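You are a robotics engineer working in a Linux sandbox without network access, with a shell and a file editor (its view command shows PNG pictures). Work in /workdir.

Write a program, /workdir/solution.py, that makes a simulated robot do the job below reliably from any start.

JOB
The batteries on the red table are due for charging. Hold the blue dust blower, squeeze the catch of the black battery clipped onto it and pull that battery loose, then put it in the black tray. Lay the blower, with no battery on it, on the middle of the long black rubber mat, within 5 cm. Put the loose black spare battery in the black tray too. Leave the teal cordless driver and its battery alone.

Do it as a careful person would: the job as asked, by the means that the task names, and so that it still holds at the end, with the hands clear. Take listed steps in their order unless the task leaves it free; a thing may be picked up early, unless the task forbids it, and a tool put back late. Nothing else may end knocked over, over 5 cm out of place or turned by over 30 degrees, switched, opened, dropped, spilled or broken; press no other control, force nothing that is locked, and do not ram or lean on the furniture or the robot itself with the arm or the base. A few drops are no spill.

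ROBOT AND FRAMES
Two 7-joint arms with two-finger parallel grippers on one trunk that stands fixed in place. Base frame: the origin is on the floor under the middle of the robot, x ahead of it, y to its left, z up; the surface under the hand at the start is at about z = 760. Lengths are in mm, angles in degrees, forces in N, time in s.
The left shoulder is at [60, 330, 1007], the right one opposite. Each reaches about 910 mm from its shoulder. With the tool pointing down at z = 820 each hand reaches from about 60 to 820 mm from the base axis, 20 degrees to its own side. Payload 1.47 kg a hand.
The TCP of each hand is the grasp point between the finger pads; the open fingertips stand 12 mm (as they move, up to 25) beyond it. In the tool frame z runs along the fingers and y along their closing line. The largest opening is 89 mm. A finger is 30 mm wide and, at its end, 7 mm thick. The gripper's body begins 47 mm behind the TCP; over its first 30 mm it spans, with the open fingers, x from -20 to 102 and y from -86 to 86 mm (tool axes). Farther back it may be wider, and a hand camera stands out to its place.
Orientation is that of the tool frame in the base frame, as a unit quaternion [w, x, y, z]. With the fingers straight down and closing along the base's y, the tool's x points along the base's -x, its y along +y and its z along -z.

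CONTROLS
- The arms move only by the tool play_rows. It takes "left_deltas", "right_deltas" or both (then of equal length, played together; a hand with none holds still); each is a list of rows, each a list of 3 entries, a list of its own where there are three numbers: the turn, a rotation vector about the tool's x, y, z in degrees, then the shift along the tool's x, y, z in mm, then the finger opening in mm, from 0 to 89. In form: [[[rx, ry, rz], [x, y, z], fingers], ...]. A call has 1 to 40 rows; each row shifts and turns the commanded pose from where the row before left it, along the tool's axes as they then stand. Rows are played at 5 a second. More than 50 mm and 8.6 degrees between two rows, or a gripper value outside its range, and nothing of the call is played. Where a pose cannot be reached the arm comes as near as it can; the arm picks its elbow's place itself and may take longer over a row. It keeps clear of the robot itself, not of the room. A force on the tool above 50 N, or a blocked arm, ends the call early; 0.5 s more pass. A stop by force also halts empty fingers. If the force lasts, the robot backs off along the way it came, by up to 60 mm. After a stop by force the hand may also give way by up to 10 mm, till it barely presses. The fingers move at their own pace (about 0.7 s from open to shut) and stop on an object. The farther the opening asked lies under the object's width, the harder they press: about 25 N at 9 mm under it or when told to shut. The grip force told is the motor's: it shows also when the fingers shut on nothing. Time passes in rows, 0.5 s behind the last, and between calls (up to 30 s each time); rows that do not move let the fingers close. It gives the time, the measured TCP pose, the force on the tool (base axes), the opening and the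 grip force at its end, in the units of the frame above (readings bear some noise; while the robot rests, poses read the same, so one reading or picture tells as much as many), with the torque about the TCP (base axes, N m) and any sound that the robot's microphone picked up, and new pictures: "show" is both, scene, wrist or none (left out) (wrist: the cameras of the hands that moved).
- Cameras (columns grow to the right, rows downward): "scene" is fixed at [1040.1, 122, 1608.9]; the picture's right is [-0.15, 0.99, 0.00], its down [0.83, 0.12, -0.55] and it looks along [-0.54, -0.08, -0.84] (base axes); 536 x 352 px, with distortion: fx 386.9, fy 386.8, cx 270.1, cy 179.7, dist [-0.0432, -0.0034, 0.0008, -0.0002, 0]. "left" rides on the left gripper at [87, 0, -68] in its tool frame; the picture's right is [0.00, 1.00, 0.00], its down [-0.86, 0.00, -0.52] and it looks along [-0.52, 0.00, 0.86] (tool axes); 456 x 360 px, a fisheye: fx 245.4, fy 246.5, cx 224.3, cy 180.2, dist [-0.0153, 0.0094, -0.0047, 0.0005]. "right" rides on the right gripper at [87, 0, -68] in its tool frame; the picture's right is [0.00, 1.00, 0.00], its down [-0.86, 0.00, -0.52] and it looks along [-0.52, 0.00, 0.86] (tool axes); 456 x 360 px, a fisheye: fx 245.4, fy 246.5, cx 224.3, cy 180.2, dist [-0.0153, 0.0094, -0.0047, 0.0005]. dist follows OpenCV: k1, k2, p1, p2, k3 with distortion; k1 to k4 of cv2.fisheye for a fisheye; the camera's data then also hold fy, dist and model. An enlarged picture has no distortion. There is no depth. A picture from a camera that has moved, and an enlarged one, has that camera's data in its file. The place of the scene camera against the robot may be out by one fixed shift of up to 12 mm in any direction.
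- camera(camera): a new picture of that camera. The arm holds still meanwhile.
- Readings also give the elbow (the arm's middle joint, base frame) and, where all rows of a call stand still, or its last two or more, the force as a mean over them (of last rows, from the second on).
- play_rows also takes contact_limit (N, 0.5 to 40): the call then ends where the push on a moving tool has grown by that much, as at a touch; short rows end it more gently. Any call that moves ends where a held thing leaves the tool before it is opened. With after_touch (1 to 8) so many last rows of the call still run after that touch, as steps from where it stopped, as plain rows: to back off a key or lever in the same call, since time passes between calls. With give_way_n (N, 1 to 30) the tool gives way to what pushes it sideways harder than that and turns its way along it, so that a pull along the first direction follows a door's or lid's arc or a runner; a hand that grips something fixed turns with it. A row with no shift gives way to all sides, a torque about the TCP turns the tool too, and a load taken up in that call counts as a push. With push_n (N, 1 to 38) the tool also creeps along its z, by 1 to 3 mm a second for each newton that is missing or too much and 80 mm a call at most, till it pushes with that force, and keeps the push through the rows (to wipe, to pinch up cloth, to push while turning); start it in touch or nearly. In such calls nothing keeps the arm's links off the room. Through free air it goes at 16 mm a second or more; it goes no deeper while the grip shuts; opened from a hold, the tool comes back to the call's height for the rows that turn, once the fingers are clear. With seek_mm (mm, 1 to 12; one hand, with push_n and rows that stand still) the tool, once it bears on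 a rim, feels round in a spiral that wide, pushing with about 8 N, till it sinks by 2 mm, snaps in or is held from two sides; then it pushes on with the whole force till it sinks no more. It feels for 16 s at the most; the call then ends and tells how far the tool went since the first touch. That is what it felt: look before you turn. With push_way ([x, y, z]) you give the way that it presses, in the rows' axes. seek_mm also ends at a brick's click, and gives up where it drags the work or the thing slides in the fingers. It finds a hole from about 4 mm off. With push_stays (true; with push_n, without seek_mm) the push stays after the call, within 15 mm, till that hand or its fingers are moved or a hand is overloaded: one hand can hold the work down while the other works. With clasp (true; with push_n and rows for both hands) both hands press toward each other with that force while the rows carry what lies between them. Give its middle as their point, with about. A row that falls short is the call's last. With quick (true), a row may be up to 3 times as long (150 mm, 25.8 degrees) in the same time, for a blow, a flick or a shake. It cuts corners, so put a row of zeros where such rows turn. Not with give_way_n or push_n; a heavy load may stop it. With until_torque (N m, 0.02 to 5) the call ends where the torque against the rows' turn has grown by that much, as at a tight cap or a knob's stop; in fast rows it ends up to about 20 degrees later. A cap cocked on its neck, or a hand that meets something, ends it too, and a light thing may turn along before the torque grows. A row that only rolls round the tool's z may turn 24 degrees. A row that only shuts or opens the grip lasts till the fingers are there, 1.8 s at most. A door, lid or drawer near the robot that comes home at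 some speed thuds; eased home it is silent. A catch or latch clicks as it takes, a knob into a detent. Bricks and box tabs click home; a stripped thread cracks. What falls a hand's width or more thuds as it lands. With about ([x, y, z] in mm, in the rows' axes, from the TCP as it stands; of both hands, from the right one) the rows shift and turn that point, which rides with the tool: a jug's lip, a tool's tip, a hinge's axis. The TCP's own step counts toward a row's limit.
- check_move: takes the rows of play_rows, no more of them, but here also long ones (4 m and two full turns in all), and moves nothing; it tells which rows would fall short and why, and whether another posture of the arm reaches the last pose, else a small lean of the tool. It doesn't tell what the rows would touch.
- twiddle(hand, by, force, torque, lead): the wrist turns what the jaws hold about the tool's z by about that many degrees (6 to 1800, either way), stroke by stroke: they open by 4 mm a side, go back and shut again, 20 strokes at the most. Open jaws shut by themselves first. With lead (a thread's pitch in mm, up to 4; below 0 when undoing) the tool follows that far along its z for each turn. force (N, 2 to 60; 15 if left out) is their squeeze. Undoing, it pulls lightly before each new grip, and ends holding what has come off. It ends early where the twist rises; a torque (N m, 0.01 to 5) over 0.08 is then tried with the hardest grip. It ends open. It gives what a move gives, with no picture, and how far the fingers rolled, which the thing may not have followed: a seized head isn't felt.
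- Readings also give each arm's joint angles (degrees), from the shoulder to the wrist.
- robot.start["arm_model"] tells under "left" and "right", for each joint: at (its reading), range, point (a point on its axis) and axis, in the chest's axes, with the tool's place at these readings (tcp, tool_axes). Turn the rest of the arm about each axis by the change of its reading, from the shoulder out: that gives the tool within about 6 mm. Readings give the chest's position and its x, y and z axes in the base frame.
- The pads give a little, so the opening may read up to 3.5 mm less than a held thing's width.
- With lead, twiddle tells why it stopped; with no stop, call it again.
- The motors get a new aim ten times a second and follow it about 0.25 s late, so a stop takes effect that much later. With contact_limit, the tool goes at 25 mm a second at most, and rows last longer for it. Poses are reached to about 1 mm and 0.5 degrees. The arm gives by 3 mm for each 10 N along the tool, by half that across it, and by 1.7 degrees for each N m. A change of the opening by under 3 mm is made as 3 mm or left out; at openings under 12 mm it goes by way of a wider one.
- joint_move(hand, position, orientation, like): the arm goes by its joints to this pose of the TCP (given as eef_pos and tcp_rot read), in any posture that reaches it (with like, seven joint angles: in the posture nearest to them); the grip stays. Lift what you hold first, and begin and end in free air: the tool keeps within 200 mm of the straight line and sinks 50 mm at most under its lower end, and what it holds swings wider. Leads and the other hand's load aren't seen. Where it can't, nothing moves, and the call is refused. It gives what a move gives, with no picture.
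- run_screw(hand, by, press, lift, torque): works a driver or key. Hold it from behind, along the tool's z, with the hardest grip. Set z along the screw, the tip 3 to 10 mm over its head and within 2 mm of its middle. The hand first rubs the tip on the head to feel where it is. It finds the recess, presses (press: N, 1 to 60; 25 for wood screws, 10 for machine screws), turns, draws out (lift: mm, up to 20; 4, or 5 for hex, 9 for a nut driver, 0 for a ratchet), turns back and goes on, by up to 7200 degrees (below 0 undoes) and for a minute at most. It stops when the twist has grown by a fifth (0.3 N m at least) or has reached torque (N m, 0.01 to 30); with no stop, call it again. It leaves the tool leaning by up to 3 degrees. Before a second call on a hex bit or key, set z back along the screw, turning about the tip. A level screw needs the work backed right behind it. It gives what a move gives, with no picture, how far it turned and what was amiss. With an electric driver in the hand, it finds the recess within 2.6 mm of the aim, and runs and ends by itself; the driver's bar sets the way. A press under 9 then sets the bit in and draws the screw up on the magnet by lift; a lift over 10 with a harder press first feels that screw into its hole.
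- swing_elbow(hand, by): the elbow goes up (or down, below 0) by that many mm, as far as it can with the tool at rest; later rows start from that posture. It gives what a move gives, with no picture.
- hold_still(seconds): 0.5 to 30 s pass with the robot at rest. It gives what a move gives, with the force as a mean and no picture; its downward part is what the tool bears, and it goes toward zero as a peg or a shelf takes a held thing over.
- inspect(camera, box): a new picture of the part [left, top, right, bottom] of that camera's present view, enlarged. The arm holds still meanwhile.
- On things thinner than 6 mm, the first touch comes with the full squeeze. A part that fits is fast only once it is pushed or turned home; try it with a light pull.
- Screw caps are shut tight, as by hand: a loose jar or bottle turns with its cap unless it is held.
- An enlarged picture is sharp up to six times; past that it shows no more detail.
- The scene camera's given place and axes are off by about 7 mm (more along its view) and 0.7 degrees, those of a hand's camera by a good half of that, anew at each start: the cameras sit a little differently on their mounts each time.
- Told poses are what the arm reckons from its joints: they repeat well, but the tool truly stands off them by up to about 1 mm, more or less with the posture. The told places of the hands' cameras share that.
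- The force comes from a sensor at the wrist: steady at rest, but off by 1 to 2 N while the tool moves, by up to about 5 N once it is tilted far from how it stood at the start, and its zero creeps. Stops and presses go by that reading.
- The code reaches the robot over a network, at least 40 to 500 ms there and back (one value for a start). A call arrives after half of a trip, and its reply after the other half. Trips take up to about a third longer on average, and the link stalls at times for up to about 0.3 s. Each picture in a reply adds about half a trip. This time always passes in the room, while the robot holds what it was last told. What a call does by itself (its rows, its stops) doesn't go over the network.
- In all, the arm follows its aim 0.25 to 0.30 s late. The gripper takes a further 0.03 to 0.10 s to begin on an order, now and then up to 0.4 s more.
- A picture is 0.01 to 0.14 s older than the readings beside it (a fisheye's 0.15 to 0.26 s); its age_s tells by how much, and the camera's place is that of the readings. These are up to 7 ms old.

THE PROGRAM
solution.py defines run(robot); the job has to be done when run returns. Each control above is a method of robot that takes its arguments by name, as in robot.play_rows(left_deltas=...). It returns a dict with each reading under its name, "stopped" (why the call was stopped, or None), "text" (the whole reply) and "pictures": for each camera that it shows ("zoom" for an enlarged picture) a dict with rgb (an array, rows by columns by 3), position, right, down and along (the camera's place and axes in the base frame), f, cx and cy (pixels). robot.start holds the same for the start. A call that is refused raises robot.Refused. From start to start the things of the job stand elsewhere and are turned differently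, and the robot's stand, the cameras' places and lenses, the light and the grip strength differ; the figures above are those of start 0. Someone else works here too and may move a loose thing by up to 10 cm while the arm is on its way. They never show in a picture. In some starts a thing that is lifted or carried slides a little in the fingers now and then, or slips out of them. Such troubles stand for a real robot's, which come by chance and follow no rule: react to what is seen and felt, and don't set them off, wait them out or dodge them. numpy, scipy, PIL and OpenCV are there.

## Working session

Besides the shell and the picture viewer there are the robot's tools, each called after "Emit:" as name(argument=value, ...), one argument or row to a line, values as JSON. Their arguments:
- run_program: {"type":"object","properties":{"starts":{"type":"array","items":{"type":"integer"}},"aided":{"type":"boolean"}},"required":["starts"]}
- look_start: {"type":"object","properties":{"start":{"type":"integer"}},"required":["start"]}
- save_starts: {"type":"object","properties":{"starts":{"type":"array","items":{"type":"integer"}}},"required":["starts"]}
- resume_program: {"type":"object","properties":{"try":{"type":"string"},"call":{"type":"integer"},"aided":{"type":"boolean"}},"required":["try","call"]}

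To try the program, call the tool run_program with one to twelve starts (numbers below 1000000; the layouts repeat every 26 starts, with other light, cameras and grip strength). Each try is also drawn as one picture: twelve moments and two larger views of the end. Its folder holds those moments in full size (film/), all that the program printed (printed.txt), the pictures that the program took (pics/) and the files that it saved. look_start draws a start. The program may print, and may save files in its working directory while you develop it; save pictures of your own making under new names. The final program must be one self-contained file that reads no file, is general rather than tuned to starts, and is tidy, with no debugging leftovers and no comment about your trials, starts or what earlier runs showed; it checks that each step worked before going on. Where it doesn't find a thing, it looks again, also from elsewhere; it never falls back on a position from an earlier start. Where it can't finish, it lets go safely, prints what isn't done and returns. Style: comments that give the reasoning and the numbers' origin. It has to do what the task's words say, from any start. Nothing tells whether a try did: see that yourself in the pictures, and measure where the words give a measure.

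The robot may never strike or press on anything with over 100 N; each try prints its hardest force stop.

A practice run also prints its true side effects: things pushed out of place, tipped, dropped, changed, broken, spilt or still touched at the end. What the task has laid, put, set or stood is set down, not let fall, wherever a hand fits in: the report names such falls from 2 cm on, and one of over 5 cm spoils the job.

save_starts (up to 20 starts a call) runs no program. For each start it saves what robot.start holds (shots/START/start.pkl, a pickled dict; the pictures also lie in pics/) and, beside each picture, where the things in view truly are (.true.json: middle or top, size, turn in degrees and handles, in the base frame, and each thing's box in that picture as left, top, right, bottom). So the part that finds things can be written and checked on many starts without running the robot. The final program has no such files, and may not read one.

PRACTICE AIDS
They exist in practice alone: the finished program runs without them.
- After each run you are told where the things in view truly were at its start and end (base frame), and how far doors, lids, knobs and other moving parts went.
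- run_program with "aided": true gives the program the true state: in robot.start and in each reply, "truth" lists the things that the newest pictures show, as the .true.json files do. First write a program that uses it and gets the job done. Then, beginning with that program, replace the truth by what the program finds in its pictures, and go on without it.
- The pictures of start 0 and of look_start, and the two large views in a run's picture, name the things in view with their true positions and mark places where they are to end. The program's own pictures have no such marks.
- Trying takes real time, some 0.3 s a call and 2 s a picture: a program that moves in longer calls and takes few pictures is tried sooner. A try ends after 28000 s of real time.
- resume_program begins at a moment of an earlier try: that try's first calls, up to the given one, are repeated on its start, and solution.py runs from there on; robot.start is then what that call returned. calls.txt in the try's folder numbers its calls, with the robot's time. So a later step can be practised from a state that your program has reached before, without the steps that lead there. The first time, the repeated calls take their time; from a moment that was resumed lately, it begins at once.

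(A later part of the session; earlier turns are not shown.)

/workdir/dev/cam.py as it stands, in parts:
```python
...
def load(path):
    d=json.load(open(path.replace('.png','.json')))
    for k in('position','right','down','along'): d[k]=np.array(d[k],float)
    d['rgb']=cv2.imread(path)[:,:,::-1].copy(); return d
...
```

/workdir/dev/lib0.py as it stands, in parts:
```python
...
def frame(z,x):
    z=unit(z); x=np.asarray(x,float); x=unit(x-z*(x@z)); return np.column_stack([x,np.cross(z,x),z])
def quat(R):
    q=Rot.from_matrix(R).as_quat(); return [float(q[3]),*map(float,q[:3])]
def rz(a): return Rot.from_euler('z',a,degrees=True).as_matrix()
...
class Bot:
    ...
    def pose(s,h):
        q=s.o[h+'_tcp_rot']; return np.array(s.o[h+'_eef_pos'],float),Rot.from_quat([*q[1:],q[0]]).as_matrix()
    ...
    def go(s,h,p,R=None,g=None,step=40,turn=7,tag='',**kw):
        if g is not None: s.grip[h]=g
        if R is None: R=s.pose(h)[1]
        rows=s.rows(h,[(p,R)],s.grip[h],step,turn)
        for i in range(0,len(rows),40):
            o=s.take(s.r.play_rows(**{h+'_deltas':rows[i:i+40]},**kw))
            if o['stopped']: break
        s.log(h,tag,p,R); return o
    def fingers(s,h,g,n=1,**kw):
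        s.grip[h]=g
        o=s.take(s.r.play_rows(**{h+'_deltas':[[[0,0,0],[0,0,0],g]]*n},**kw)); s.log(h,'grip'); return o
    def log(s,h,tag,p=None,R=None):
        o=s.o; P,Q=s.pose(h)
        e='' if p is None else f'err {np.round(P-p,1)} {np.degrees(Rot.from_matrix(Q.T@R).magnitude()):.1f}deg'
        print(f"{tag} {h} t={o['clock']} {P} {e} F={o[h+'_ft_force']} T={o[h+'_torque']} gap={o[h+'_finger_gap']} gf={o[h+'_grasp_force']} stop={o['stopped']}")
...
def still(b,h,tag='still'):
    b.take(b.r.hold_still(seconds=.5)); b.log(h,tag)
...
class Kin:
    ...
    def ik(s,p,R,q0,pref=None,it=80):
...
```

View /workdir/start0/pics/000_scene.png

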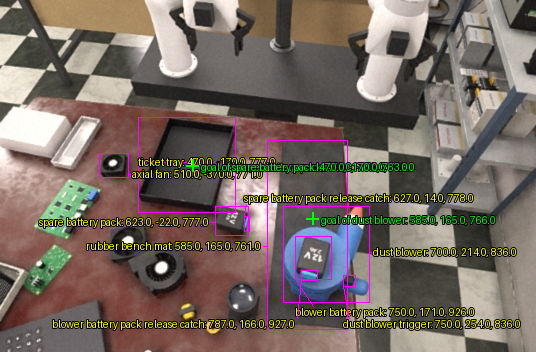

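```bash
cd /workdir; cat > dev/ik2.py <<'E'
import sys,pickle; sys.path.insert(0,'dev')
from lib0 import *
st=pickle.load(open('shots/4/start.pkl','rb'))
KL,KR=Kin(st,'left'),Kin(st,'right'); print(KL.rng,KR.rng)
Z=np.array([0,0,1.])
print('left')
for y in(75,125,175):
  for x in(470,495,520,545,595,630):
    for az in(-10,0,14,28):
        z=rz(az)@[1,0,0]; R=frame(z,np.cross(z,Z)); p=np.array([x,y,885.])-66*z
        q,e,a,P=KL.ik(p,R,[12,25,25,130,-135,84,65])
        print(x,y,az,q.round(),round(e,1),round(a,1),'elbow',P[3].round(),'wrist',P[5].round())
E
python dev/ik2.py
```

```text
[[-175.  175.]
 [-116.  118.]
 [-175.  175.]
 [  -3.  181.]
 [-175.  175.]
 [ -95.  178.]
 [-175.  175.]] [[-175.  175.]
 [-116.  118.]
 [-175.  175.]
 [  -3.  181.]
 [-175.  175.]
 [ -95.  178.]
 [-175.  175.]]
left
470 75 -10 [  22.   10.   38.  164. -131.   90.   80.] 0.0 0.0 elbow [ 135.  265. 1288.] wrist [164. 142. 960.]
470 75 0 [  25.   17.   41.  157. -116.   96.   76.] 0.0 0.0 elbow [ 157.  245. 1275.] wrist [157.  94. 959.]
470 75 14 [  31.   27.   42.  143. -102.  105.   71.] 0.0 0.0 elbow [ 186.  214. 1250.] wrist [161.  23. 957.]
470 75 28 [ 35.  36.  40. 128. -92. 113.  68.] 0.0 0.0 elbow [ 208.  183. 1219.] wrist [180. -47. 955.]
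495 75 -10 [  19.   12.   35.  162. -136.   89.   79.] 0.0 0.0 elbow [ 146.  268. 1285.] wrist [189. 143. 960.]
495 75 0 [  23.   18.   39.  155. -121.   94.   75.] 0.0 0.0 elbow [ 165.  249. 1273.] wrist [182.  95. 958.]
495 75 14 [  29.   27.   40.  142. -106.  103.   70.] 0.0 0.0 elbow [ 194.  219. 1249.] wrist [185.  25. 956.]
495 75 28 [ 33.  37.  38. 126. -95. 112.  66.] 0.0 0.0 elbow [ 216.  188. 1217.] wrist [204. -45. 955.]
520 75 -10 [  17.   13.   32.  159. -141.   87.   79.] 0.0 0.0 elbow [ 157.  271. 1282.] wrist [215. 144. 959.]
520 75 0 [  21.   19.   36.  153. -126.   92.   74.] 0.0 0.0 elbow [ 174.  252. 1271.] wrist [207.  96. 958.]
520 75 14 [  27.   28.   38.  140. -109.  101.   68.] 0.0 0.0 elbow [ 201.  223. 1246.] wrist [210.  26. 956.]
520 75 28 [ 32.  37.  37. 124. -98. 110.  64.] 0.0 0.0 elbow [ 223.  192. 1215.] wrist [228. -43. 954.]
545 75 -10 [  15.   15.   30.  156. -146.   85.   78.] 0.0 0.0 elbow [ 168.  273. 1278.] wrist [240. 145. 959.]
545 75 0 [  19.   20.   34.  150. -130.   90.   73.] 0.0 0.0 elbow [ 184.  256. 1267.] wrist [232.  97. 958.]
545 75 14 [  25.   29.   36.  138. -113.   99.   67.] 0.0 0.0 elbow [ 209.  227. 1243.] wrist [234.  28. 955.]
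545 75 28 [  30.   38.   36.  122. -102.  108.   63.] 0.0 0.0 elbow [ 230.  196. 1211.] wrist [252. -41. 952.]
595 75 -10 [  12.   19.   26.  149. -153.   81.   76.] 0.0 0.0 elbow [ 191.  278. 1269.] wrist [290. 147. 959.]
595 75 0 [  16.   23.   30.  144. -137.   86.   71.] 0.0 0.0 elbow [ 203.  261. 1259.] wrist [282. 100. 957.]
595 75 14 [  22.   31.   33.  132. -119.   95.   64.] 0.0 0.0 elbow [ 225.  233. 1235.] wrist [284.  31. 954.]
595 75 28 [  27.   40.   33.  117. -107.  105.   59.] 0.0 0.0 elbow [ 245.  202. 1201.] wrist [300. -37. 950.]
630 75 -10 [  11.   22.   24.  143. -157.   78.   75.] 0.0 0.0 elbow [ 207.  281. 1261.] wrist [325. 148. 959.]
630 75 0 [  15.   26.   28.  139. -141.   83.   70.] 0.0 0.0 elbow [ 217.  264. 1251.] wrist [317. 102. 956.]
630 75 14 [  20.   33.   31.  128. -123.   92.   63.] 0.0 0.0 elbow [ 237.  236. 1228.] wrist [318.  33. 952.]
630 75 28 [  26.   42.   32.  113. -111.  102.   57.] 0.0 0.0 elbow [ 256.  205. 1193.] wrist [334. -35. 948.]
470 125 -10 [  19.    5.   34.  172. -136.   88.   85.] 0.0 0.0 elbow [ 114.  280. 1295.] wrist [163. 186. 961.]
470 125 0 [  23.   11.   39.  164. -119.   92.   80.] 0.0 0.0 elbow [ 134.  263. 1287.] wrist [157. 138. 960.]
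470 125 14 [  27.   21.   41.  152. -103.  101.   75.] 0.0 0.0 elbow [ 170.  235. 1267.] wrist [162.  68. 958.]
470 125 28 [ 31.  30.  40. 137. -91. 109.  72.] 0.0 0.0 elbow [ 199.  207. 1240.] wrist [183.  -1. 957.]
495 125 -10 [  16.    6.   31.  169. -143.   87.   84.] 0.0 0.0 elbow [ 127.  282. 1293.] wrist [188. 187. 961.]
495 125 0 [  20.   12.   36.  162. -125.   91.   79.] 0.0 0.0 elbow [ 145.  266. 1285.] wrist [182. 139. 960.]
495 125 14 [  25.   21.   39.  150. -107.   99.   74.] 0.0 0.0 elbow [ 177.  240. 1265.] wrist [186.  70. 958.]
495 125 28 [ 29.  31.  38. 135. -95. 108.  70.] 0.0 0.0 elbow [ 206.  211. 1238.] wrist [206.   1. 956.]
520 125 -10 [  14.    8.   28.  166. -148.   86.   83.] 0.0 0.0 elbow [ 140.  285. 1290.] wrist [214. 189. 960.]
520 125 0 [  18.   13.   34.  160. -130.   90.   78.] 0.0 0.0 elbow [ 156.  269. 1282.] wrist [207. 141. 959.]
520 125 14 [  23.   22.   37.  148. -111.   97.   72.] 0.0 0.0 elbow [ 185.  243. 1263.] wrist [211.  72. 957.]
520 125 28 [ 27.  32.  37. 133. -99. 106.  68.] 0.0 0.0 elbow [ 214.  215. 1235.] wrist [230.   3. 955.]
545 125 -10 [  12.   10.   26.  162. -153.   85.   82.] 0.0 0.0 elbow [ 153.  287. 1287.] wrist [239. 190. 960.]
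545 125 0 [  16.   15.   31.  157. -134.   88.   77.] 0.0 0.0 elbow [ 167.  272. 1279.] wrist [232. 142. 959.]
545 125 14 [  21.   23.   35.  146. -115.   96.   71.] 0.0 0.0 elbow [ 194.  247. 1259.] wrist [235.  73. 957.]
545 125 28 [  26.   32.   35.  131. -102.  105.   66.] 0.0 0.0 elbow [ 221.  219. 1231.] wrist [254.   5. 955.]
595 125 -10 [   8.   15.   22.  154. -160.   81.   81.] 0.0 0.0 elbow [ 178.  292. 1278.] wrist [289. 192. 960.]
595 125 0 [  13.   18.   27.  150. -142.   85.   75.] 0.0 0.0 elbow [ 189.  277. 1270.] wrist [282. 144. 958.]
595 125 14 [  18.   26.   31.  140. -122.   92.   68.] 0.0 0.0 elbow [ 212.  252. 1251.] wrist [285.  77. 956.]
595 125 28 [  23.   35.   33.  126. -108.  101.   63.] 0.0 0.0 elbow [ 237.  225. 1222.] wrist [302.   9. 953.]
630 125 -10 [   7.   18.   21.  148. -163.   78.   80.] 0.0 0.0 elbow [ 195.  295. 1270.] wrist [324. 193. 960.]
630 125 0 [  11.   21.   25.  145. -146.   82.   74.] 0.0 0.0 elbow [ 204.  280. 1263.] wrist [317. 146. 958.]
630 125 14 [  16.   28.   29.  135. -126.   90.   66.] 0.0 0.0 elbow [ 225.  255. 1243.] wrist [319.  79. 955.]
630 125 28 [  21.   37.   31.  121. -112.   99.   60.] 0.0 0.0 elbow [ 249.  228. 1213.] wrist [336.  11. 951.]
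470 175 -10 [  16.   -0.   29.  178. -146.   88.   89.] 0.0 0.0 elbow [  97.  294. 1300.] wrist [162. 231. 961.]
470 175 0 [  21.    5.   36.  172. -124.   90.   85.] 0.0 0.0 elbow [ 112.  278. 1295.] wrist [157. 182. 961.]
470 175 14 [  24.   14.   40.  160. -105.   97.   79.] 0.0 0.0 elbow [ 149.  254. 1281.] wrist [163. 114. 960.]
470 175 28 [ 27.  24.  40. 146. -92. 105.  75.] 0.0 0.0 elbow [ 185.  229. 1258.] wrist [184.  46. 958.]
495 175 -10 [  12.    2.   25.  175. -153.   87.   88.] 0.0 0.0 elbow [ 112.  296. 1298.] wrist [187. 232. 961.]
495 175 0 [  17.    6.   32.  169. -131.   89.   84.] 0.0 0.0 elbow [ 125.  280. 1293.] wrist [182. 184. 961.]
495 175 14 [  21.   15.   37.  158. -110.   95.   77.] 0.0 0.0 elbow [ 158.  258. 1279.] wrist [187. 115. 959.]
495 175 28 [ 25.  25.  38. 144. -96. 104.  73.] 0.0 0.0 elbow [ 192.  233. 1255.] wrist [208.  48. 958.]
520 175 -10 [   9.    5.   23.  171. -158.   86.   87.] 0.0 0.0 elbow [ 127.  299. 1295.] wrist [213. 234. 961.]
520 175 0 [  14.    8.   29.  166. -136.   88.   82.] 0.0 0.0 elbow [ 138.  283. 1290.] wrist [207. 185. 960.]
520 175 14 [  19.   16.   35.  155. -115.   94.   76.] 0.0 0.0 elbow [ 168.  261. 1276.] wrist [212. 117. 959.]
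520 175 28 [  23.   26.   36.  142. -100.  102.   71.] 0.0 0.0 elbow [ 200.  237. 1252.] wrist [232.  50. 957.]
545 175 -10 [   7.    7.   21.  167. -162.   84.   86.] 0.0 0.0 elbow [ 141.  301. 1292.] wrist [238. 235. 961.]
545 175 0 [  12.   10.   27.  163. -141.   87.   81.] 0.0 0.0 elbow [ 151.  286. 1287.] wrist [232. 187. 960.]
545 175 14 [  17.   18.   33.  153. -119.   93.   75.] 0.0 0.0 elbow [ 178.  264. 1272.] wrist [237. 119. 958.]
545 175 28 [  21.   27.   34.  139. -104.  101.   70.] 0.0 0.0 elbow [ 209.  240. 1249.] wrist [256.  51. 956.]
595 175 -10 [   4.   12.   18.  158. -168.   81.   84.] 0.0 0.0 elbow [ 168.  306. 1283.] wrist [288. 237. 961.]
595 175 0 [   9.   15.   23.  155. -149.   83.   79.] 0.0 0.0 elbow [ 176.  291. 1278.] wrist [282. 189. 960.]
595 175 14 [  14.   21.   29.  146. -126.   89.   72.] 0.0 0.0 elbow [ 198.  269. 1264.] wrist [286. 122. 957.]
595 175 28 [  19.   30.   31.  134. -110.   98.   66.] 0.0 0.0 elbow [ 226.  245. 1239.] wrist [304.  55. 955.]
630 175 -10 [   3.   16.   16.  152. -171.   78.   84.] 0.0 0.0 elbow [ 186.  309. 1276.] wrist [323. 237. 961.]
630 175 0 [   7.   18.   21.  149. -152.   80.   78.] 0.0 0.0 elbow [ 193.  294. 1271.] wrist [317. 191. 959.]
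630 175 14 [  12.   24.   26.  141. -130.   87.   70.] 0.0 0.0 elbow [ 213.  273. 1256.] wrist [320. 124. 957.]
630 175 28 [  17.   32.   29.  129. -114.   96.   64.] 0.0 0.0 elbow [ 239.  249. 1231.] wrist [338.  58. 953.]
```

```bash
cd /workdir; cat runs/011_start4/printed.txt | cut -c1-260 | head -70; ls runs/011_start4/pics runs/012_start4/pics runs/010_start4/pics | grep png
```

```text
 left t=13.5 [625.4 163.6 885.5] err [0.1 0.  0.5] 0.5deg F=[0.1, -0.7, 0.5] T=[0.01, 0.03, 0.12] gap=66.1 gf=0.0 stop=None
grip left t=15.4 [624.9 163.4 885.1]  F=[-2.1, -0.1, 0.7] T=[0.02, 0.0, 0.07] gap=47.9 gf=27.4 stop=None
    dust blower [650.0, 213.0, 836.0] -98.0 0 None
    blower battery pack [701.0, 171.0, 926.0] -98.0 0 None
 left t=18.4 [626.  163.7 900.5] err [0.7 0.1 0.5] 0.2deg F=[-0.1, -0.6, -11.3] T=[-0.27, 0.64, 0.1] gap=47.9 gf=27.8 stop=None
still left t=19.5 [625.9 163.6 900.4]  F=[-0.1, -0.4, -11.3] T=[-0.27, 0.64, 0.06] gap=47.9 gf=27.8 stop=None
    dust blower [650.0, 214.0, 852.0] -97.0 0 None
    blower battery pack [702.0, 172.0, 941.0] -97.0 0 None
    dust blower [650.0, 214.0, 852.0] -97.0 0 None
    blower battery pack [702.0, 172.0, 941.0] -97.0 0 None
 left t=28.7 [465.1 120.3 900.7] err [1.1 0.3 0.7] 0.4deg F=[1.5, 1.4, 0.2] T=[0.2, -0.07, 0.22] gap=50.7 gf=28.0 stop=None
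[22.6, 9.4, 27.8, 158.2, -129.7, 84.8, 76.4]
still left t=29.8 [464.7 120.6 900.4]  F=[1.3, 0.7, 0.1] T=[0.18, -0.2, 0.21] gap=50.7 gf=28.6 stop=None
    dust blower [507.0, 162.0, 851.0] -119.0 11 None
    blower battery pack [553.0, 96.0, 929.0] -119.0 11 None
 left t=31.5 [461.5 118.6 897.7] err [-2.5 -1.4 12.7] 2.5deg F=[-13.3, 7.0, 24.4] T=[0.42, -0.7, 0.33] gap=50.7 gf=27.8 stop=None
still left t=32.7 [461.9 117.5 897.2]  F=[-11.5, 5.1, 21.7] T=[0.51, -0.84, 0.37] gap=50.7 gf=28.0 stop=None
    dust blower [503.0, 160.0, 849.0] -116.0 10 None
    blower battery pack [550.0, 98.0, 929.0] -116.0 10 None
ik [ 22. -14.  -4. 111.  15.  85. 134.] 0.0 0.0
jgo right t=39.4 [ 419.  -149.9 1100.4] err [-1.   0.1  0.4] 0.1deg F=[-0.5, -0.6, -0.1] T=[0.07, -0.08, 0.01] gap=88.8 gf=0.1 stop=None
    [20.0, -14.1, -2.2, 110.8, 14.9, 85.1, 133.5] [41.1, -339.0, 1303.9]
 right t=42.3 [ 563.9   69.2 1035.9] err [ 1.1 -0.2  0.8] 0.2deg F=[-0.2, -0.2, 0.1] T=[0.02, -0.04, 0.02] gap=88.8 gf=0.2 stop=None
[29.5, 33.9, 5.5, 60.9, 12.3, 82.8, 149.7]
 right t=44.3 [555.8  87.1 966.1] err [ 0.6  0.5 -1.6] 0.1deg F=[-0.3, -0.5, 0.0] T=[0.05, -0.04, 0.02] gap=88.8 gf=0.0 stop=None
 right t=46.4 [551.9  93.3 939.7] err [-0.1 -0.6  0.9] 0.1deg F=[-0.1, -0.3, 0.0] T=[0.05, -0.03, 0.02] gap=88.8 gf=0.1 stop=None
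still right t=47.6 [552.1  93.4 939.7]  F=[-0.5, -0.4, -0.1] T=[0.06, -0.07, 0.01] gap=88.8 gf=0.0 stop=None
[31.8, 34.6, 5.6, 75.6, 13.0, 67.0, 148.6]
grip right t=49.5 [551.   93.8 940.7]  F=[-2.6, 0.2, 2.8] T=[-0.05, -0.1, -0.07] gap=73.1 gf=27.7 stop=None
 left t=49.5 [463.3 117.8 893.8]  F=[-5.8, 1.9, 12.8] T=[0.56, -0.71, 0.47] gap=50.1 gf=27.5 stop=None
    dust blower [507.0, 159.0, 845.0] -116.0 6 None
    blower battery pack [550.0, 99.0, 928.0] -116.0 6 None
    blower battery pack release catch [582.0, 83.0, 925.0] None None 7.4
 right t=51.1 [551.4  93.6 940.8] err [ 0.4 -0.2 -5.9] 0.2deg F=[-1.1, 2.3, -6.4] T=[0.08, -0.25, -0.05] gap=73.1 gf=27.8 stop=None
    left t=51.1 [463.7 117.7 893.7]  F=[-5.1, 1.7, 12.9] T=[0.57, -0.74, 0.45] gap=50.1 gf=28.0 stop=None
    blower battery pack [550.0, 98.0, 929.0] -116.0 6 None
    blower battery pack release catch [582.0, 83.0, 925.0] None None 7.4
 right t=52.7 [552.   93.2 950.9] err [ 0.6 -0.4  4.1] 0.2deg F=[-0.2, -0.1, -2.2] T=[0.01, -0.03, 0.03] gap=73.1 gf=28.0 stop=None
    left t=52.7 [462.5 118.5 892.8]  F=[-7.4, 2.7, 11.6] T=[0.48, -0.84, 0.49] gap=49.6 gf=27.8 stop=None
    blower battery pack [550.0, 98.0, 939.0] -116.0 6 None
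    blower battery pack release catch [582.0, 82.0, 936.0] None None 7.4
 right t=54.3 [551.9  93.5 956.6] err [-0.1  0.3 -0.3] 0.2deg F=[-0.4, -0.1, -1.9] T=[0.0, -0.06, 0.03] gap=73.1 gf=27.2 stop=None
    left t=54.3 [462.7 118.7 892.6]  F=[-6.8, 3.0, 11.4] T=[0.45, -0.78, 0.46] gap=49.6 gf=27.7 stop=None
    blower battery pack [551.0, 98.0, 944.0] -116.0 6 None
    blower battery pack release catch [582.0, 82.0, 941.0] None None 7.4
 right t=55.9 [552.   92.9 963. ] err [ 0.1 -0.6  0.4] 0.4deg F=[-0.5, -0.2, -2.1] T=[0.02, -0.07, 0.02] gap=73.1 gf=28.1 stop=None
    left t=55.9 [462.8 118.9 892.4]  F=[-6.3, 2.8, 10.9] T=[0.42, -0.77, 0.5] gap=49.6 gf=27.9 stop=None
    blower battery pack [551.0, 98.0, 951.0] -117.0 6 None
    blower battery pack release catch [582.0, 82.0, 948.0] None None 7.4
 right t=57.5 [551.9  93.3 968.9] err [-0.1  0.4 -0.1] 0.1deg F=[-0.4, 0.0, -2.4] T=[0.0, -0.06, 0.02] gap=73.1 gf=27.3 stop=None
    left t=57.5 [462.9 119.  892.2]  F=[-6.3, 3.1, 10.7] T=[0.41, -0.73, 0.48] gap=49.6 gf=28.1 stop=None
    blower battery pack [551.0, 98.0, 956.0] -116.0 6 None
    blower battery pack release catch [582.0, 82.0, 953.0] None None 7.4
000_left.png
000_right.png
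000_scene.png
003_scene.png
004_left.png
005_zoom.png
007_left.png
008_zoom.png
010_left.png
011_zoom.png
012_left.png
012_scene.png
014_left.png
014_scene.png
016_left.png
017_scene.png
020_scene.png
023_scene.png
026_scene.png
027_left.png
029_scene.png
032_right.png
032_scene.png
034_right.png
034_scene.png
036_right.png
036_scene.png
037_scene.png
038_right.png
039_scene.png
040_right.png
041_scene.png
042_right.png
043_scene.png
044_right.png
045_scene.png
046_right.png
047_scene.png
015_left.png
015_scene.png
020_scene.png
024_scene.png
028_scene.png
030_scene.png
033_scene.png
035_scene.png
037_scene.png
```

```bash
cd /workdir; cat > dev/ik3.py <<'E'
import sys,pickle; sys.path.insert(0,'dev')
from lib0 import *
st=pickle.load(open('shots/4/start.pkl','rb'))
KL,KR=Kin(st,'left'),Kin(st,'right')
Z=np.array([0,0,1.])
for G in((535,115),(535,215),(585,165),(635,115),(585,215),(635,165),(635,215),(700,260)):
  for yaw in(-8,-22):
    d=np.array([*G,0.])+rz(4)@[-45,-35,0]; A=rz(yaw); U,V,_=A.T; c=d+A@[12,-7,0]
    out=[]
    for ph in(0,10,20,30,40):
        th=np.radians(12); f=np.radians(ph)
        Y=U*np.cos(th)-Z*np.sin(th); z=-Z*np.cos(th)-U*np.sin(th); z=z*np.cos(f)+V*np.sin(f)
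        R=frame(z,V); P=c+A@[35,0,916]-Y*35.5-R[:,2]*16
        r=[]
        for p in(P,P+Z*50,P-z*100):
            q,e,a,PP=KR.ik(p,R,[30,30,5,70,12,75,-35]); r.append(int(q[3]) if e<.5 else -int(e))
        out.append((ph,r))
    print(G,yaw,out,q.round())
E
python dev/ik3.py; ls runs/011_start4 runs/011_start4/pics | head -30; cat runs/011_start4/calls.txt | head -20 | cut -c1-200
```

```text
(535, 115) -8 [(0, [73, 65, 43]), (10, [86, 80, 71]), (20, [97, 92, 88]), (30, [105, 101, 101]), (40, [111, 108, 111])] [ 21.   6.   1. 111.  48.  59. -80.]
(535, 115) -22 [(0, [79, 71, 56]), (10, [93, 87, 81]), (20, [104, 100, 98]), (30, [113, 110, 112]), (40, [119, 117, 123])] [ 27.  -3.  -0. 124.  50.  45. -69.]
(535, 215) -8 [(0, [0, -17, -43]), (10, [62, 53, 36]), (20, [79, 73, 70]), (30, [90, 86, 88]), (40, [99, 96, 101])] [ 24.  15.  10. 102.  45.  52. -70.]
(535, 215) -22 [(0, [47, 0, -27]), (10, [72, 64, 58]), (20, [87, 82, 83]), (30, [99, 96, 101]), (40, [107, 105, 114])] [ 30.   7.   9. 114.  48.  37. -59.]
(585, 165) -8 [(0, [-5, -21, -48]), (10, [58, 47, -5]), (20, [74, 68, 64]), (30, [86, 82, 82]), (40, [95, 92, 95])] [ 18.  19.   9.  96.  44.  58. -74.]
(585, 165) -22 [(0, [42, -6, -33]), (10, [68, 61, 52]), (20, [84, 79, 79]), (30, [96, 92, 96]), (40, [104, 102, 109])] [ 24.   9.   6. 110.  48.  44. -65.]
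(635, 115) -8 [(0, [-17, -30, -59]), (10, [48, 28, -22]), (20, [67, 59, 51]), (30, [79, 74, 73]), (40, [88, 84, 86])] [ 11.  25.   9.  87.  41.  65. -76.]
(635, 115) -22 [(0, [-1, -19, -44]), (10, [61, 52, 36]), (20, [78, 73, 71]), (30, [90, 86, 89]), (40, [99, 96, 102])] [ 18.  14.   4. 103.  47.  51. -69.]
(585, 215) -8 [(0, [-34, -47, -73]), (10, [30, -14, -30]), (20, [62, 54, 50]), (30, [77, 72, 75]), (40, [87, 84, 90])] [ 20.  23.  12.  90.  41.  55. -68.]
(585, 215) -22 [(0, [-21, -34, -57]), (10, [53, 40, -4]), (20, [74, 68, 69]), (30, [88, 84, 90]), (40, [97, 95, 104])] [ 25.  14.  10. 104.  45.  40. -59.]
(635, 165) -8 [(0, [-40, -53, -80]), (10, [-9, -23, -41]), (20, [54, 44, 30]), (30, [71, 65, 66]), (40, [81, 78, 82])] [ 14.  29.  12.  82.  39.  62. -71.]
(635, 165) -22 [(0, [-28, -41, -65]), (10, [44, -1, -18]), (20, [69, 62, 61]), (30, [83, 79, 83]), (40, [93, 90, 98])] [ 20.  18.   8.  99.  44.  47. -64.]
(635, 215) -8 [(0, [-65, -78, -104]), (10, [-34, -47, -63]), (20, [22, -15, -21]), (30, [59, 52, 55]), (40, [73, 69, 75])] [ 17.  33.  15.  76.  35.  59. -65.]
(635, 215) -22 [(0, [-53, -65, -88]), (10, [-16, -28, -39]), (20, [55, 45, 47]), (30, [74, 69, 76]), (40, [86, 83, 93])] [ 22.  22.  11.  93.  41.  44. -57.]
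(700, 260) -8 [(0, [-131, -142, -167]), (10, [-101, -112, -127]), (20, [-71, -81, -86]), (30, [-42, -51, -45]), (40, [-14, -23, -1])] [ 22.  67.  27.  21.  14.  77. -50.]
(700, 260) -22 [(0, [-118, -130, -151]), (10, [-83, -93, -103]), (20, [-47, -58, -54]), (30, [-14, -23, -2]), (40, [52, 46, 66])] [ 22.  40.  13.  67.  30.  50. -48.]
runs/011_start4:
calls.txt
film
film.png
pics
printed.txt
solution.py

runs/011_start4/pics:
014_left.json
014_left.png
014_scene.json
014_scene.png
016_left.json
016_left.png
017_scene.json
017_scene.png
020_scene.json
020_scene.png
023_scene.json
023_scene.png
026_scene.json
026_scene.png
027_left.json
027_left.png
029_scene.json
029_scene.png
032_right.json
032_right.png
032_scene.json
1 1.2 s play_rows
2 4.5 s joint_move
3 6.0 s play_rows
4 6.3 s camera
5 6.5 s inspect
6 7.6 s play_rows
7 7.8 s camera
8 8.0 s inspect
9 8.9 s play_rows
10 9.1 s camera
11 9.3 s inspect
12 12.5 s play_rows
13 13.5 s play_rows
14 15.4 s play_rows
15 15.6 s camera
16 18.4 s play_rows
17 19.5 s hold_still
18 19.6 s camera
19 25.4 s hold_still
20 25.5 s camera
```

```bash
cd /workdir; cat > dev/a1.py <<'E'
import pickle
Z=np.array([0,0,1.]); X=np.array([1.,0,0]); Yb=np.array([0,1.,0])
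TILT=12; LEAN=30
class A(Bot):
    def __init__(s,robot):
        s.n=0; s.data=[]; s.hist={}
        super().__init__(robot); s.K={h:Kin(robot.start,h) for h in('left','right')}
    def take(s,o):
        super().take(o)
        if o.get('stopped'): print('  STOP:',o['stopped'])
        if 'sound' in o and o['sound']: print('  SOUND',o['sound'])
        for t in o.get('truth') or []:
            if 'size' in t and 'centre' in t:
                k=(t['centre'],t['yaw'],t['tilt']); old=s.hist.get(t['name'])
                if old is None or np.abs(np.array(old[0])-k[0]).max()>1.5 or abs(old[1]-k[1])>1.5 or old[2]!=k[2]:
                    if t['name']!='axial fan': print('    truth',t['name'],*k)
                    s.hist[t['name']]=k
        return o
    def look(s,h,tag):
        o=s.take(s.r.camera(camera=h)); s.data.append(dict(tag=tag,hand=h,pic=o['pictures'][h],truth=dict(s.T),seen=[t['name'] for t in o['truth']],read={k:v for k,v in s.o.items() if k.startswith(('left','right'))}))
    def jump(s,h,p,R,seeds):
        best=None
        for q0 in seeds:
            q,e,a,P=s.K[h].ik(np.array(p,float),R,q0); c=e+3*a+abs(q[6])/100+np.abs(q[:6]-q0[:6]).sum()/100
            if best is None or c<best[0]: best=(c,q,e,a)
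        print('ik',best[1].round(),round(best[2],1))
        s.take(s.r.joint_move(hand=h,position=[float(x) for x in p],orientation=quat(R),like=best[1].tolist())); s.log(h,'jump',p,R)
    def blower(s):
        t=s.T['dust blower']; a=t['yaw']+90; d=np.array(t['centre'])+rz(a)@[43.5,-28.6,0]; d[2]=0; return d,a
    def catch(s): print('   catch',s.T['blower battery pack release catch']['now'], 'spare catch',s.T.get('spare battery pack release catch',{}).get('now'))
DOWN={'left':[np.array([20,10,0,90,0,90,j]) for j in(-120,0,120)],'right':[np.array([20,10,0,90,0,90,j]) for j in(-120,0,120)]}
LEVEL=[np.array([12,25,25,130,-135,84,65])]
RS=frame(-Z,Yb)
def level(az):
    z=rz(az)@X; return frame(z,np.cross(z,Z))
def carry_blower(b,p1,R1):
    p,R=b.pose('left'); p[2]=885
    b.go('left',p+Z*14,R,step=4,tag='lift')
    o=b.go('left',p1+Z*14,R1,step=10,turn=2,tag='carry'); b.look('left','carried')
    b.go('left',p1,R1,step=2,contact_limit=12,tag='lower'); still(b,'left')
def to_tray(b,slot,name):
    p,R=b.pose('right'); t=b.T['ticket tray']; c=np.array(t['centre']); c[2]=0
    g=c+rz(t['yaw']+90)@[slot,0,0]
    off=p-np.array(b.T[name]['centre']); 
    turn=(90-math.degrees(math.atan2(R[1,0],R[0,0]))+180)%360-180
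    turn=float(np.clip(turn,-60,60)); R1=rz(turn)@R; off=rz(turn)@off
    b.go('right',np.r_[(g+off)[:2],max(p[2],930)],R1,step=25,tag='over tray'); b.look('right','over tray')
    t=b.T['ticket tray']; c=np.array(t['centre']); c[2]=0; g=c+rz(t['yaw']+90)@[slot,0,0]
    b.go('right',g+off+Z*(780+45),R1,step=25,tag='near'); b.look('right','near tray')
    b.go('right',g+off+Z*(780+15),R1,step=15,contact_limit=4,tag='near')
    b.go('right',g+off+Z*(780-6),R1,step=2,contact_limit=3,tag='touch')
    b.fingers('right',min(89,b.o['right_finger_gap']+20))
    p,R=b.pose('right'); b.go('right',p+Z*60,R,step=15,tag='up'); b.go('right',p+Z*200,R,g=89,tag='up'); b.look('right','placed')
def job(b):
    b.jump('right',[500,-60,1150],RS,DOWN['right']); b.jump('left',[560,250,1150],RS,DOWN['left'])
    b.look('left','survey'); b.look('right','survey')
    b.go('right',[450,-200,1150],RS)
    d,a=b.blower(); R=level(a+22)
    b.jump('left',d-R[:,2]*190+Z*1080,R,LEVEL); b.look('left','high')
    for k in range(3):
        d,a=b.blower(); R=level(a+22)
        b.go('left',d-R[:,2]*170+Z*885,R,g=89,tag='front'); b.look('left','front')
        if np.linalg.norm(b.blower()[0]-d)<5: break
        b.go('left',b.pose('left')[0]+Z*150,R)
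    b.go('left',d-R[:,2]*110+Z*885,R,g=70,tag='front2'); b.look('left','front2')
    d,a=b.blower(); R=level(a+22)
    b.go('left',d-R[:,2]*75+Z*885,R,contact_limit=3,step=10,tag='in')
    b.go('left',d-R[:,2]*55+Z*885,R,contact_limit=3,step=2,tag='neck')
    p=b.pose('left')[0]-R[:,2]*3; p[2]=885; b.go('left',p,R); print('radius',np.linalg.norm((d-p)[:2]))
    b.fingers('left',0,2); b.look('left','pinched')
    m=b.T['rubber bench mat']; G=np.array(m['centre']); G[2]=0; M=rz(m['yaw']+90)
    R1=level(8); w=G+M@[-45,-35,0]
    carry_blower(b,w-R1[:,2]*66+Z*885,R1)
    def squeeze():
        d,a=b.blower(); Af=rz(a); U,V,_=Af.T; c=d+Af@[12,-7,0]
        th=np.radians(TILT); f=np.radians(LEAN)
        Y=U*np.cos(th)-Z*np.sin(th); z=-Z*np.cos(th)-U*np.sin(th); z=z*np.cos(f)+V*np.sin(f)
        R=frame(z,V); corner=c+Af@[36,-10*LEAN/30 if LEAN<15 else -6,913]
        if LEAN<15: corner=c+Af@[36,-13,913]
        return corner+R[:,0]*15-Y*35.5-z*18,R
    P,R=squeeze()
    b.jump('right',P-R[:,2]*200+Z*30,R,[np.array([20,20,10,90,40,55,-70])]); b.look('right','b200')
    P,R=squeeze(); b.go('right',P-R[:,2]*110,R); b.look('right','b110')
    P,R=squeeze(); b.go('right',P-R[:,2]*50,R); b.look('right','b50')
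    b.go('right',P-R[:,2]*10,R,step=10,contact_limit=4)
    b.go('right',P,R,step=3,contact_limit=4,tag='at'); b.look('right','b0')
    b.fingers('right',0,2); b.log('left','   '); b.look('right','squeezed'); b.catch()
    P=b.pose('right')[0]
    for k in range(8):
        b.take(b.r.play_rows(right_deltas=[[[0,0,0],(R.T@Z*1.5).tolist(),0]]*2)); b.log('right','pull'); b.log('left','   ')
        if k>3 and abs(b.o['right_ft_force'][2])<3: break
    b.go('right',P+Z*50,R,step=5,contact_limit=20,tag='out'); b.look('right','pulled'); b.catch()
    if b.T['blower battery pack']['centre'][2]<960: return
    to_tray(b,-55,'blower battery pack')
    b.jump('right',[500,-60,1150],RS,DOWN['right']); b.look('right','survey2')
    m=b.T['rubber bench mat']; G=np.array(m['centre']); G[2]=0
    d,a=b.blower(); p,R=b.pose('left'); g=G+rz(a)@[22,-14,0]
    carry_blower(b,np.r_[(p+g-d)[:2],885],R)
    b.fingers('left',89); p,R=b.pose('left'); b.go('left',p-R[:,2]*70,R,step=15,tag='back'); b.go('left',p-R[:,2]*70+Z*220,R,tag='up')
    b.jump('left',[560,250,1150],RS,DOWN['left']); b.look('left','survey3'); b.go('left',[450,380,1150],RS)
    for k in range(3):
        t=b.T['spare battery pack']; c=np.array(t['centre']); c[2]=0; best=None
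        for flip in(0,180):
            for lean in(0,15,30):
                x=rz(t['yaw']+90+flip)@X; z=-Z*math.cos(math.radians(lean))+x*math.sin(math.radians(lean)); R=frame(z,x)
                P=c+Z*(792)
                for q0 in DOWN['right']:
                    q,e,a,_=b.K['right'].ik(P+Z*120,R,q0); cost=e+a+max(0,55-q[3])+lean/3+abs(q[6])/20
                    if best is None or cost<best[0]: best=(cost,P,R,q,lean)
        _,P,R,q,lean=best; print('lean',lean)
        if k==0: b.jump('right',P+Z*260-R[:,2]*20,R,[q]); b.look('right','s260')
        b.go('right',P+Z*120,R,g=80,tag='above'); b.look('right','s120')
        if np.linalg.norm((np.array(b.T['spare battery pack']['centre'])-c)[:2])>5: continue
        b.go('right',P+Z*50,R,g=72,tag='above'); b.look('right','s50')
        if np.linalg.norm((np.array(b.T['spare battery pack']['centre'])-c)[:2])<5: break
    b.go('right',P,R,step=6,contact_limit=3,tag='down'); b.fingers('right',0,2)
    b.go('right',P+Z*60,R,step=10,tag='lift'); b.look('right','slift'); b.catch()
    to_tray(b,55,'spare battery pack')
    b.jump('right',[500,-60,1150],RS,DOWN['right']); b.look('right','final')
def run(robot):
    b=A(robot)
    try: job(b)
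    finally: pickle.dump(b.data,open('data.pkl','wb'))
E
cat dev/lib0.py dev/a1.py > solution.py
```

```text
(no output)
```

Emit:
run_program(
  starts=[0,1],
  aided=true,
)

```text
start 0: the program ran to its end; ended at 114 s after 84 calls; force stops 0; side effects: none; picture: runs/015_start0/film.png
truly, at the start (base frame, mm): dust blower middle [700.0, 214.0, 836.0], turned -98.0 degrees; blower battery pack middle [750.0, 171.0, 926.0], turned -98.0 degrees; ticket tray top [470.0, -170.0, 763.0], turned -90.0 degrees; rubber bench mat middle [585.0, 165.0, 761.0], turned -86.0 degrees; spare battery pack middle [623.0, -22.0, 777.0], turned -6.0 degrees; ticket tray middle [470.0, -170.0, 777.0], turned -90.0 degrees; spare battery pack release catch middle [627.0, 14.0, 778.0], turned to -0.0 degrees (shut 0.0, open 14.0); dust blower trigger middle [750.0, 254.0, 836.0], slid to -0.0 (shut 0.0, open 5.0); blower battery pack release catch middle [787.0, 166.0, 927.0], turned to -0.0 degrees (shut 0.0, open 14.0); axial fan middle [510.0, -370.0, 771.0], turned -75.0 degrees
truly, at the end (base frame, mm): dust blower middle [567.0, 183.0, 836.0], turned -103.0 degrees; blower battery pack middle [414.0, -171.0, 780.0], turned -83.0 degrees; ticket tray top [470.0, -170.0, 763.0], turned -90.0 degrees; rubber bench mat middle [585.0, 165.0, 761.0], turned -86.0 degrees; spare battery pack middle [623.0, -22.0, 777.0], turned -6.0 degrees; blower battery pack release catch middle [450.0, -167.0, 781.0], turned to -0.0 degrees (shut 0.0, open 14.0); dust blower trigger middle [621.0, 219.0, 836.0], slid to -0.0 (shut 0.0, open 5.0); ticket tray middle [470.0, -170.0, 777.0], turned -90.0 degrees; spare battery pack release catch middle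 [627.0, 14.0, 778.0], turned to -0.0 degrees (shut 0.0, open 14.0)
truly, parts that move: spare battery pack release catch turns from 0 (shut) to 14 (open) degrees: -0 at the start, -0 to -0 on the way, -0 at the end; dust blower trigger slides from 0 (shut) to 5 (open) mm: -0 at the start, -0 to -0 on the way, -0 at the end; blower battery pack release catch turns from 0 (shut) to 14 (open) degrees: -0 at the start, -0 to 13 on the way, -0 at the end
g F=[0.4, -0.1, -0.1] T=[0.01, 0.06, 0.0] gap=88.7 gf=0.2 stop=None
 left t=88.8 [ 451.   378.6 1149.8] err [ 1.  -1.4 -0.2] 0.6deg F=[0.2, -0.2, -0.4] T=[0.03, 0.05, 0.0] gap=88.7 gf=0.1 stop=None
lean 0
ik [ 25.  46.  11.  33.  -8. 102. -53.] 0.0
jump right t=90.7 [ 623.1  -22.1 1072.4] err [ 0.1 -0.1  0.4] 0.1deg F=[-0.5, -0.3, -0.1] T=[0.04, -0.09, 0.0] gap=88.7 gf=0.0 stop=None
above right t=92.7 [622.4 -22.5 911.5] err [-0.6 -0.5 -0.5] 0.1deg F=[-0.4, 0.0, -0.2] T=[0.01, -0.07, 0.0] gap=80.0 gf=0.1 stop=None
above right t=93.9 [623.6 -21.4 842.7] err [0.6 0.6 0.7] 0.2deg F=[-0.2, -0.1, 0.2] T=[0.02, -0.03, -0.01] gap=72.0 gf=0.1 stop=None
  STOP: stopped in row 5 (right hand): the force on the tool changed by as much as was asked; the commanded pose now lies on the row's line, as far along as the tool got
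down right t=95.7 [623.4 -21.9 826.5] err [ 0.4  0.1 34.5] 0.1deg F=[-0.1, -0.5, -0.4] T=[0.07, -0.01, -0.01] gap=72.0 gf=0.1 stop=stopped in row 5 (right hand): the force on the tool changed by as much as was asked; the commanded pose now lies on the row's line, as far along as the tool got
grip right t=97.3 [623.5 -21.9 826.5]  F=[-0.2, -0.3, -0.5] T=[0.05, -0.02, 0.0] gap=0.0 gf=18.7 stop=None
lift right t=98.5 [622.4 -22.2 852.5] err [-0.6 -0.2  0.5] 0.1deg F=[-0.3, 0.0, -0.3] T=[0.0, -0.04, 0.0] gap=0.0 gf=18.9 stop=None
   catch -0.0 spare catch -0.0
over tray right t=101.1 [ 524.5 -170.5  930. ] err [ 0.1 -0.2  0. ] 0.4deg F=[-0.7, 0.1, 0.2] T=[-0.01, -0.1, 0.0] gap=0.0 gf=18.9 stop=None
near right t=102.3 [ 524.9 -170.3  900.1] err [ 0.5 -0.  -0.4] 0.2deg F=[-0.2, 0.0, 0.1] T=[0.01, -0.02, 0.0] gap=0.0 gf=19.2 stop=None
near right t=104.3 [ 524.4 -170.7  871.2] err [-0.  -0.4  0.7] 0.4deg F=[-0.5, -0.2, -0.1] T=[0.03, -0.08, 0.01] gap=0.0 gf=19.2 stop=None
touch right t=107.1 [ 524.2 -170.   848.6] err [-0.2  0.3 -0.9] 0.5deg F=[-0.6, 0.0, -0.2] T=[0.0, -0.09, 0.01] gap=0.0 gf=18.8 stop=None
grip right t=108.2 [ 524.2 -170.   848.6]  F=[-0.5, 0.0, -0.1] T=[0.01, -0.08, 0.01] gap=19.9 gf=0.1 stop=None
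up right t=109.7 [ 524.4 -169.6  908.9] err [0.2 0.4 0.3] 0.1deg F=[-0.1, -0.5, -0.4] T=[0.08, -0.03, 0.0] gap=19.9 gf=0.1 stop=None
up right t=111.1 [ 523.8 -170.7 1048.8] err [-0.4 -0.7  0.2] 0.3deg F=[0.2, -0.2, -0.3] T=[0.01, 0.04, 0.0] gap=88.7 gf=0.0 stop=None
ik [ 31.  11.   1.  73.  -0.  96. -58.] 0.0
jump right t=113.5 [ 500.6  -60.7 1150.1] err [ 0.6 -0.7  0.1] 0.1deg F=[-0.6, -0.4, -0.4] T=[0.06, -0.09, 0.0] gap=88.7 gf=0.0 stop=None

start 1: the program ran to its end; ended at 128 s after 84 calls; force stops 0; side effects: none; picture: runs/015_start1/film.png
truly, at the start (base frame, mm): dust blower middle [650.0, 214.0, 836.0], turned -98.0 degrees; blower battery pack middle [700.0, 171.0, 926.0], turned -98.0 degrees; ticket tray top [420.0, -170.0, 763.0], turned -90.0 degrees; rubber bench mat middle [535.0, 165.0, 761.0], turned -86.0 degrees; spare battery pack middle [596.0, -20.0, 777.0], turned -84.0 degrees; ticket tray middle [420.0, -170.0, 777.0], turned -90.0 degrees; spare battery pack release catch middle [633.0, -16.0, 778.0], turned to -0.0 degrees (shut 0.0, open 14.0)
truly, at the end (base frame, mm): dust blower middle [517.0, 183.0, 836.0], turned -103.0 degrees; blower battery pack middle [363.0, -170.0, 780.0], turned -83.0 degrees; ticket tray top [420.0, -170.0, 763.0], turned -90.0 degrees; rubber bench mat middle [535.0, 165.0, 761.0], turned -86.0 degrees; spare battery pack middle [476.0, -170.0, 780.0], turned -25.0 degrees; dust blower trigger middle [570.0, 218.0, 836.0], slid to -0.0 (shut 0.0, open 5.0); spare battery pack release catch middle [491.0, -137.0, 781.0], turned to -0.0 degrees (shut 0.0, open 14.0); blower battery pack release catch middle [400.0, -166.0, 781.0], turned to -0.0 degrees (shut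 0.0, open 14.0); ticket tray middle [420.0, -170.0, 777.0], turned -90.0 degrees; lamp blower middle [723.0, -154.0, 777.0], turned -50.0 degrees
truly, parts that move: spare battery pack release catch turns from 0 (shut) to 14 (open) degrees: -0 at the start, -0 to -0 on the way, -0 at the end; blower battery pack release catch turns from 0 (shut) to 14 (open) degrees: -0 at the start, -0 to 12.9 on the way, -0 at the end; dust blower trigger slides from 0 (shut) to 5 (open) mm: -0 at the start, -0 to -0 on the way, -0 at the end
1, 0.0] gap=88.8 gf=0.1 stop=None
above right t=100.8 [596.1 -20.8 911.1] err [ 0.1 -0.8 -0.9] 0.2deg F=[0.1, 0.0, 0.1] T=[0.0, 0.02, 0.0] gap=79.9 gf=0.2 stop=None
above right t=102.4 [597.  -19.6 842.7] err [1.  0.4 0.7] 0.2deg F=[0.0, -0.1, 0.0] T=[0.0, 0.01, 0.0] gap=71.9 gf=0.0 stop=None
down right t=105.5 [596.4 -20.3 792.2] err [ 0.4 -0.3  0.2] 0.1deg F=[0.1, 0.0, 0.3] T=[0.0, 0.01, 0.0] gap=71.9 gf=0.1 stop=None
grip right t=107.3 [595.5 -19.6 792.4]  F=[0.0, 0.0, 0.4] T=[0.01, 0.0, 0.0] gap=52.1 gf=27.7 stop=None
    truth spare battery pack [597.0, -21.0, 835.0] -84.0 1
lift right t=110.0 [596.9 -20.4 850.1] err [ 0.9 -0.4 -1.9] 0.3deg F=[-0.1, -0.1, -1.8] T=[0.01, -0.02, 0.0] gap=52.1 gf=27.7 stop=None
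   catch -0.0 spare catch -0.0
    truth spare battery pack [475.0, -170.0, 918.0] -24.0 1
over tray right t=113.6 [ 475.2 -170.   932.6] err [ 0.8 -0.2  2.6] 0.2deg F=[0.0, -0.1, -1.8] T=[0.01, 0.0, 0.0] gap=52.1 gf=28.1 stop=None
    truth spare battery pack [474.0, -170.0, 825.0] -24.0 1
near right t=115.4 [ 474.1 -169.9  840.2] err [-0.3 -0.1  0.1] 0.3deg F=[0.1, -0.1, -1.6] T=[0.02, 0.01, -0.01] gap=52.1 gf=27.3 stop=None
    truth spare battery pack [475.0, -170.0, 795.0] -24.0 1
near right t=117.6 [ 474.5 -170.1  809.5] err [ 0.1 -0.3 -0.6] 0.4deg F=[-0.1, -0.2, -1.7] T=[0.03, -0.01, 0.0] gap=52.1 gf=27.5 stop=None
  STOP: stopped in row 10 (right hand): the force on the tool changed by as much as was asked; the commanded pose now lies on the row's line, as far along as the tool got
    truth spare battery pack [475.0, -170.0, 780.0] -25.0 1
touch right t=120.4 [ 475.  -170.   795.3] err [ 0.6 -0.2  6.2] 0.4deg F=[-0.1, -0.1, -1.6] T=[0.01, -0.01, 0.0] gap=52.1 gf=27.9 stop=stopped in row 10 (right hand): the force on the tool changed by as much as was asked; the commanded pose now lies on the row's line, as far along as the tool got
    truth spare battery pack [476.0, -170.0, 780.0] -25.0 0
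grip right t=122.2 [ 474.  -169.4  794.3]  F=[0.0, 0.0, 0.2] T=[0.0, 0.0, 0.0] gap=72.3 gf=0.0 stop=None
up right t=123.8 [ 473.6 -170.7  855.1] err [-0.4 -1.3  0.8] 0.2deg F=[0.1, 0.1, -0.1] T=[-0.01, 0.02, 0.0] gap=72.3 gf=0.1 stop=None
up right t=125.3 [ 473.5 -169.   994.3] err [-0.5  0.4  0. ] 0.2deg F=[0.3, -0.2, -0.1] T=[0.04, 0.04, -0.01] gap=88.4 gf=0.1 stop=None
ik [ 31.  11.   1.  73.  -0.  96. -58.] 0.0
jump right t=127.5 [ 499.8  -59.6 1150. ] err [-0.2  0.4  0. ] 0.1deg F=[-0.1, -0.2, 0.1] T=[0.02, -0.01, -0.01] gap=88.4 gf=0.1 stop=None
```

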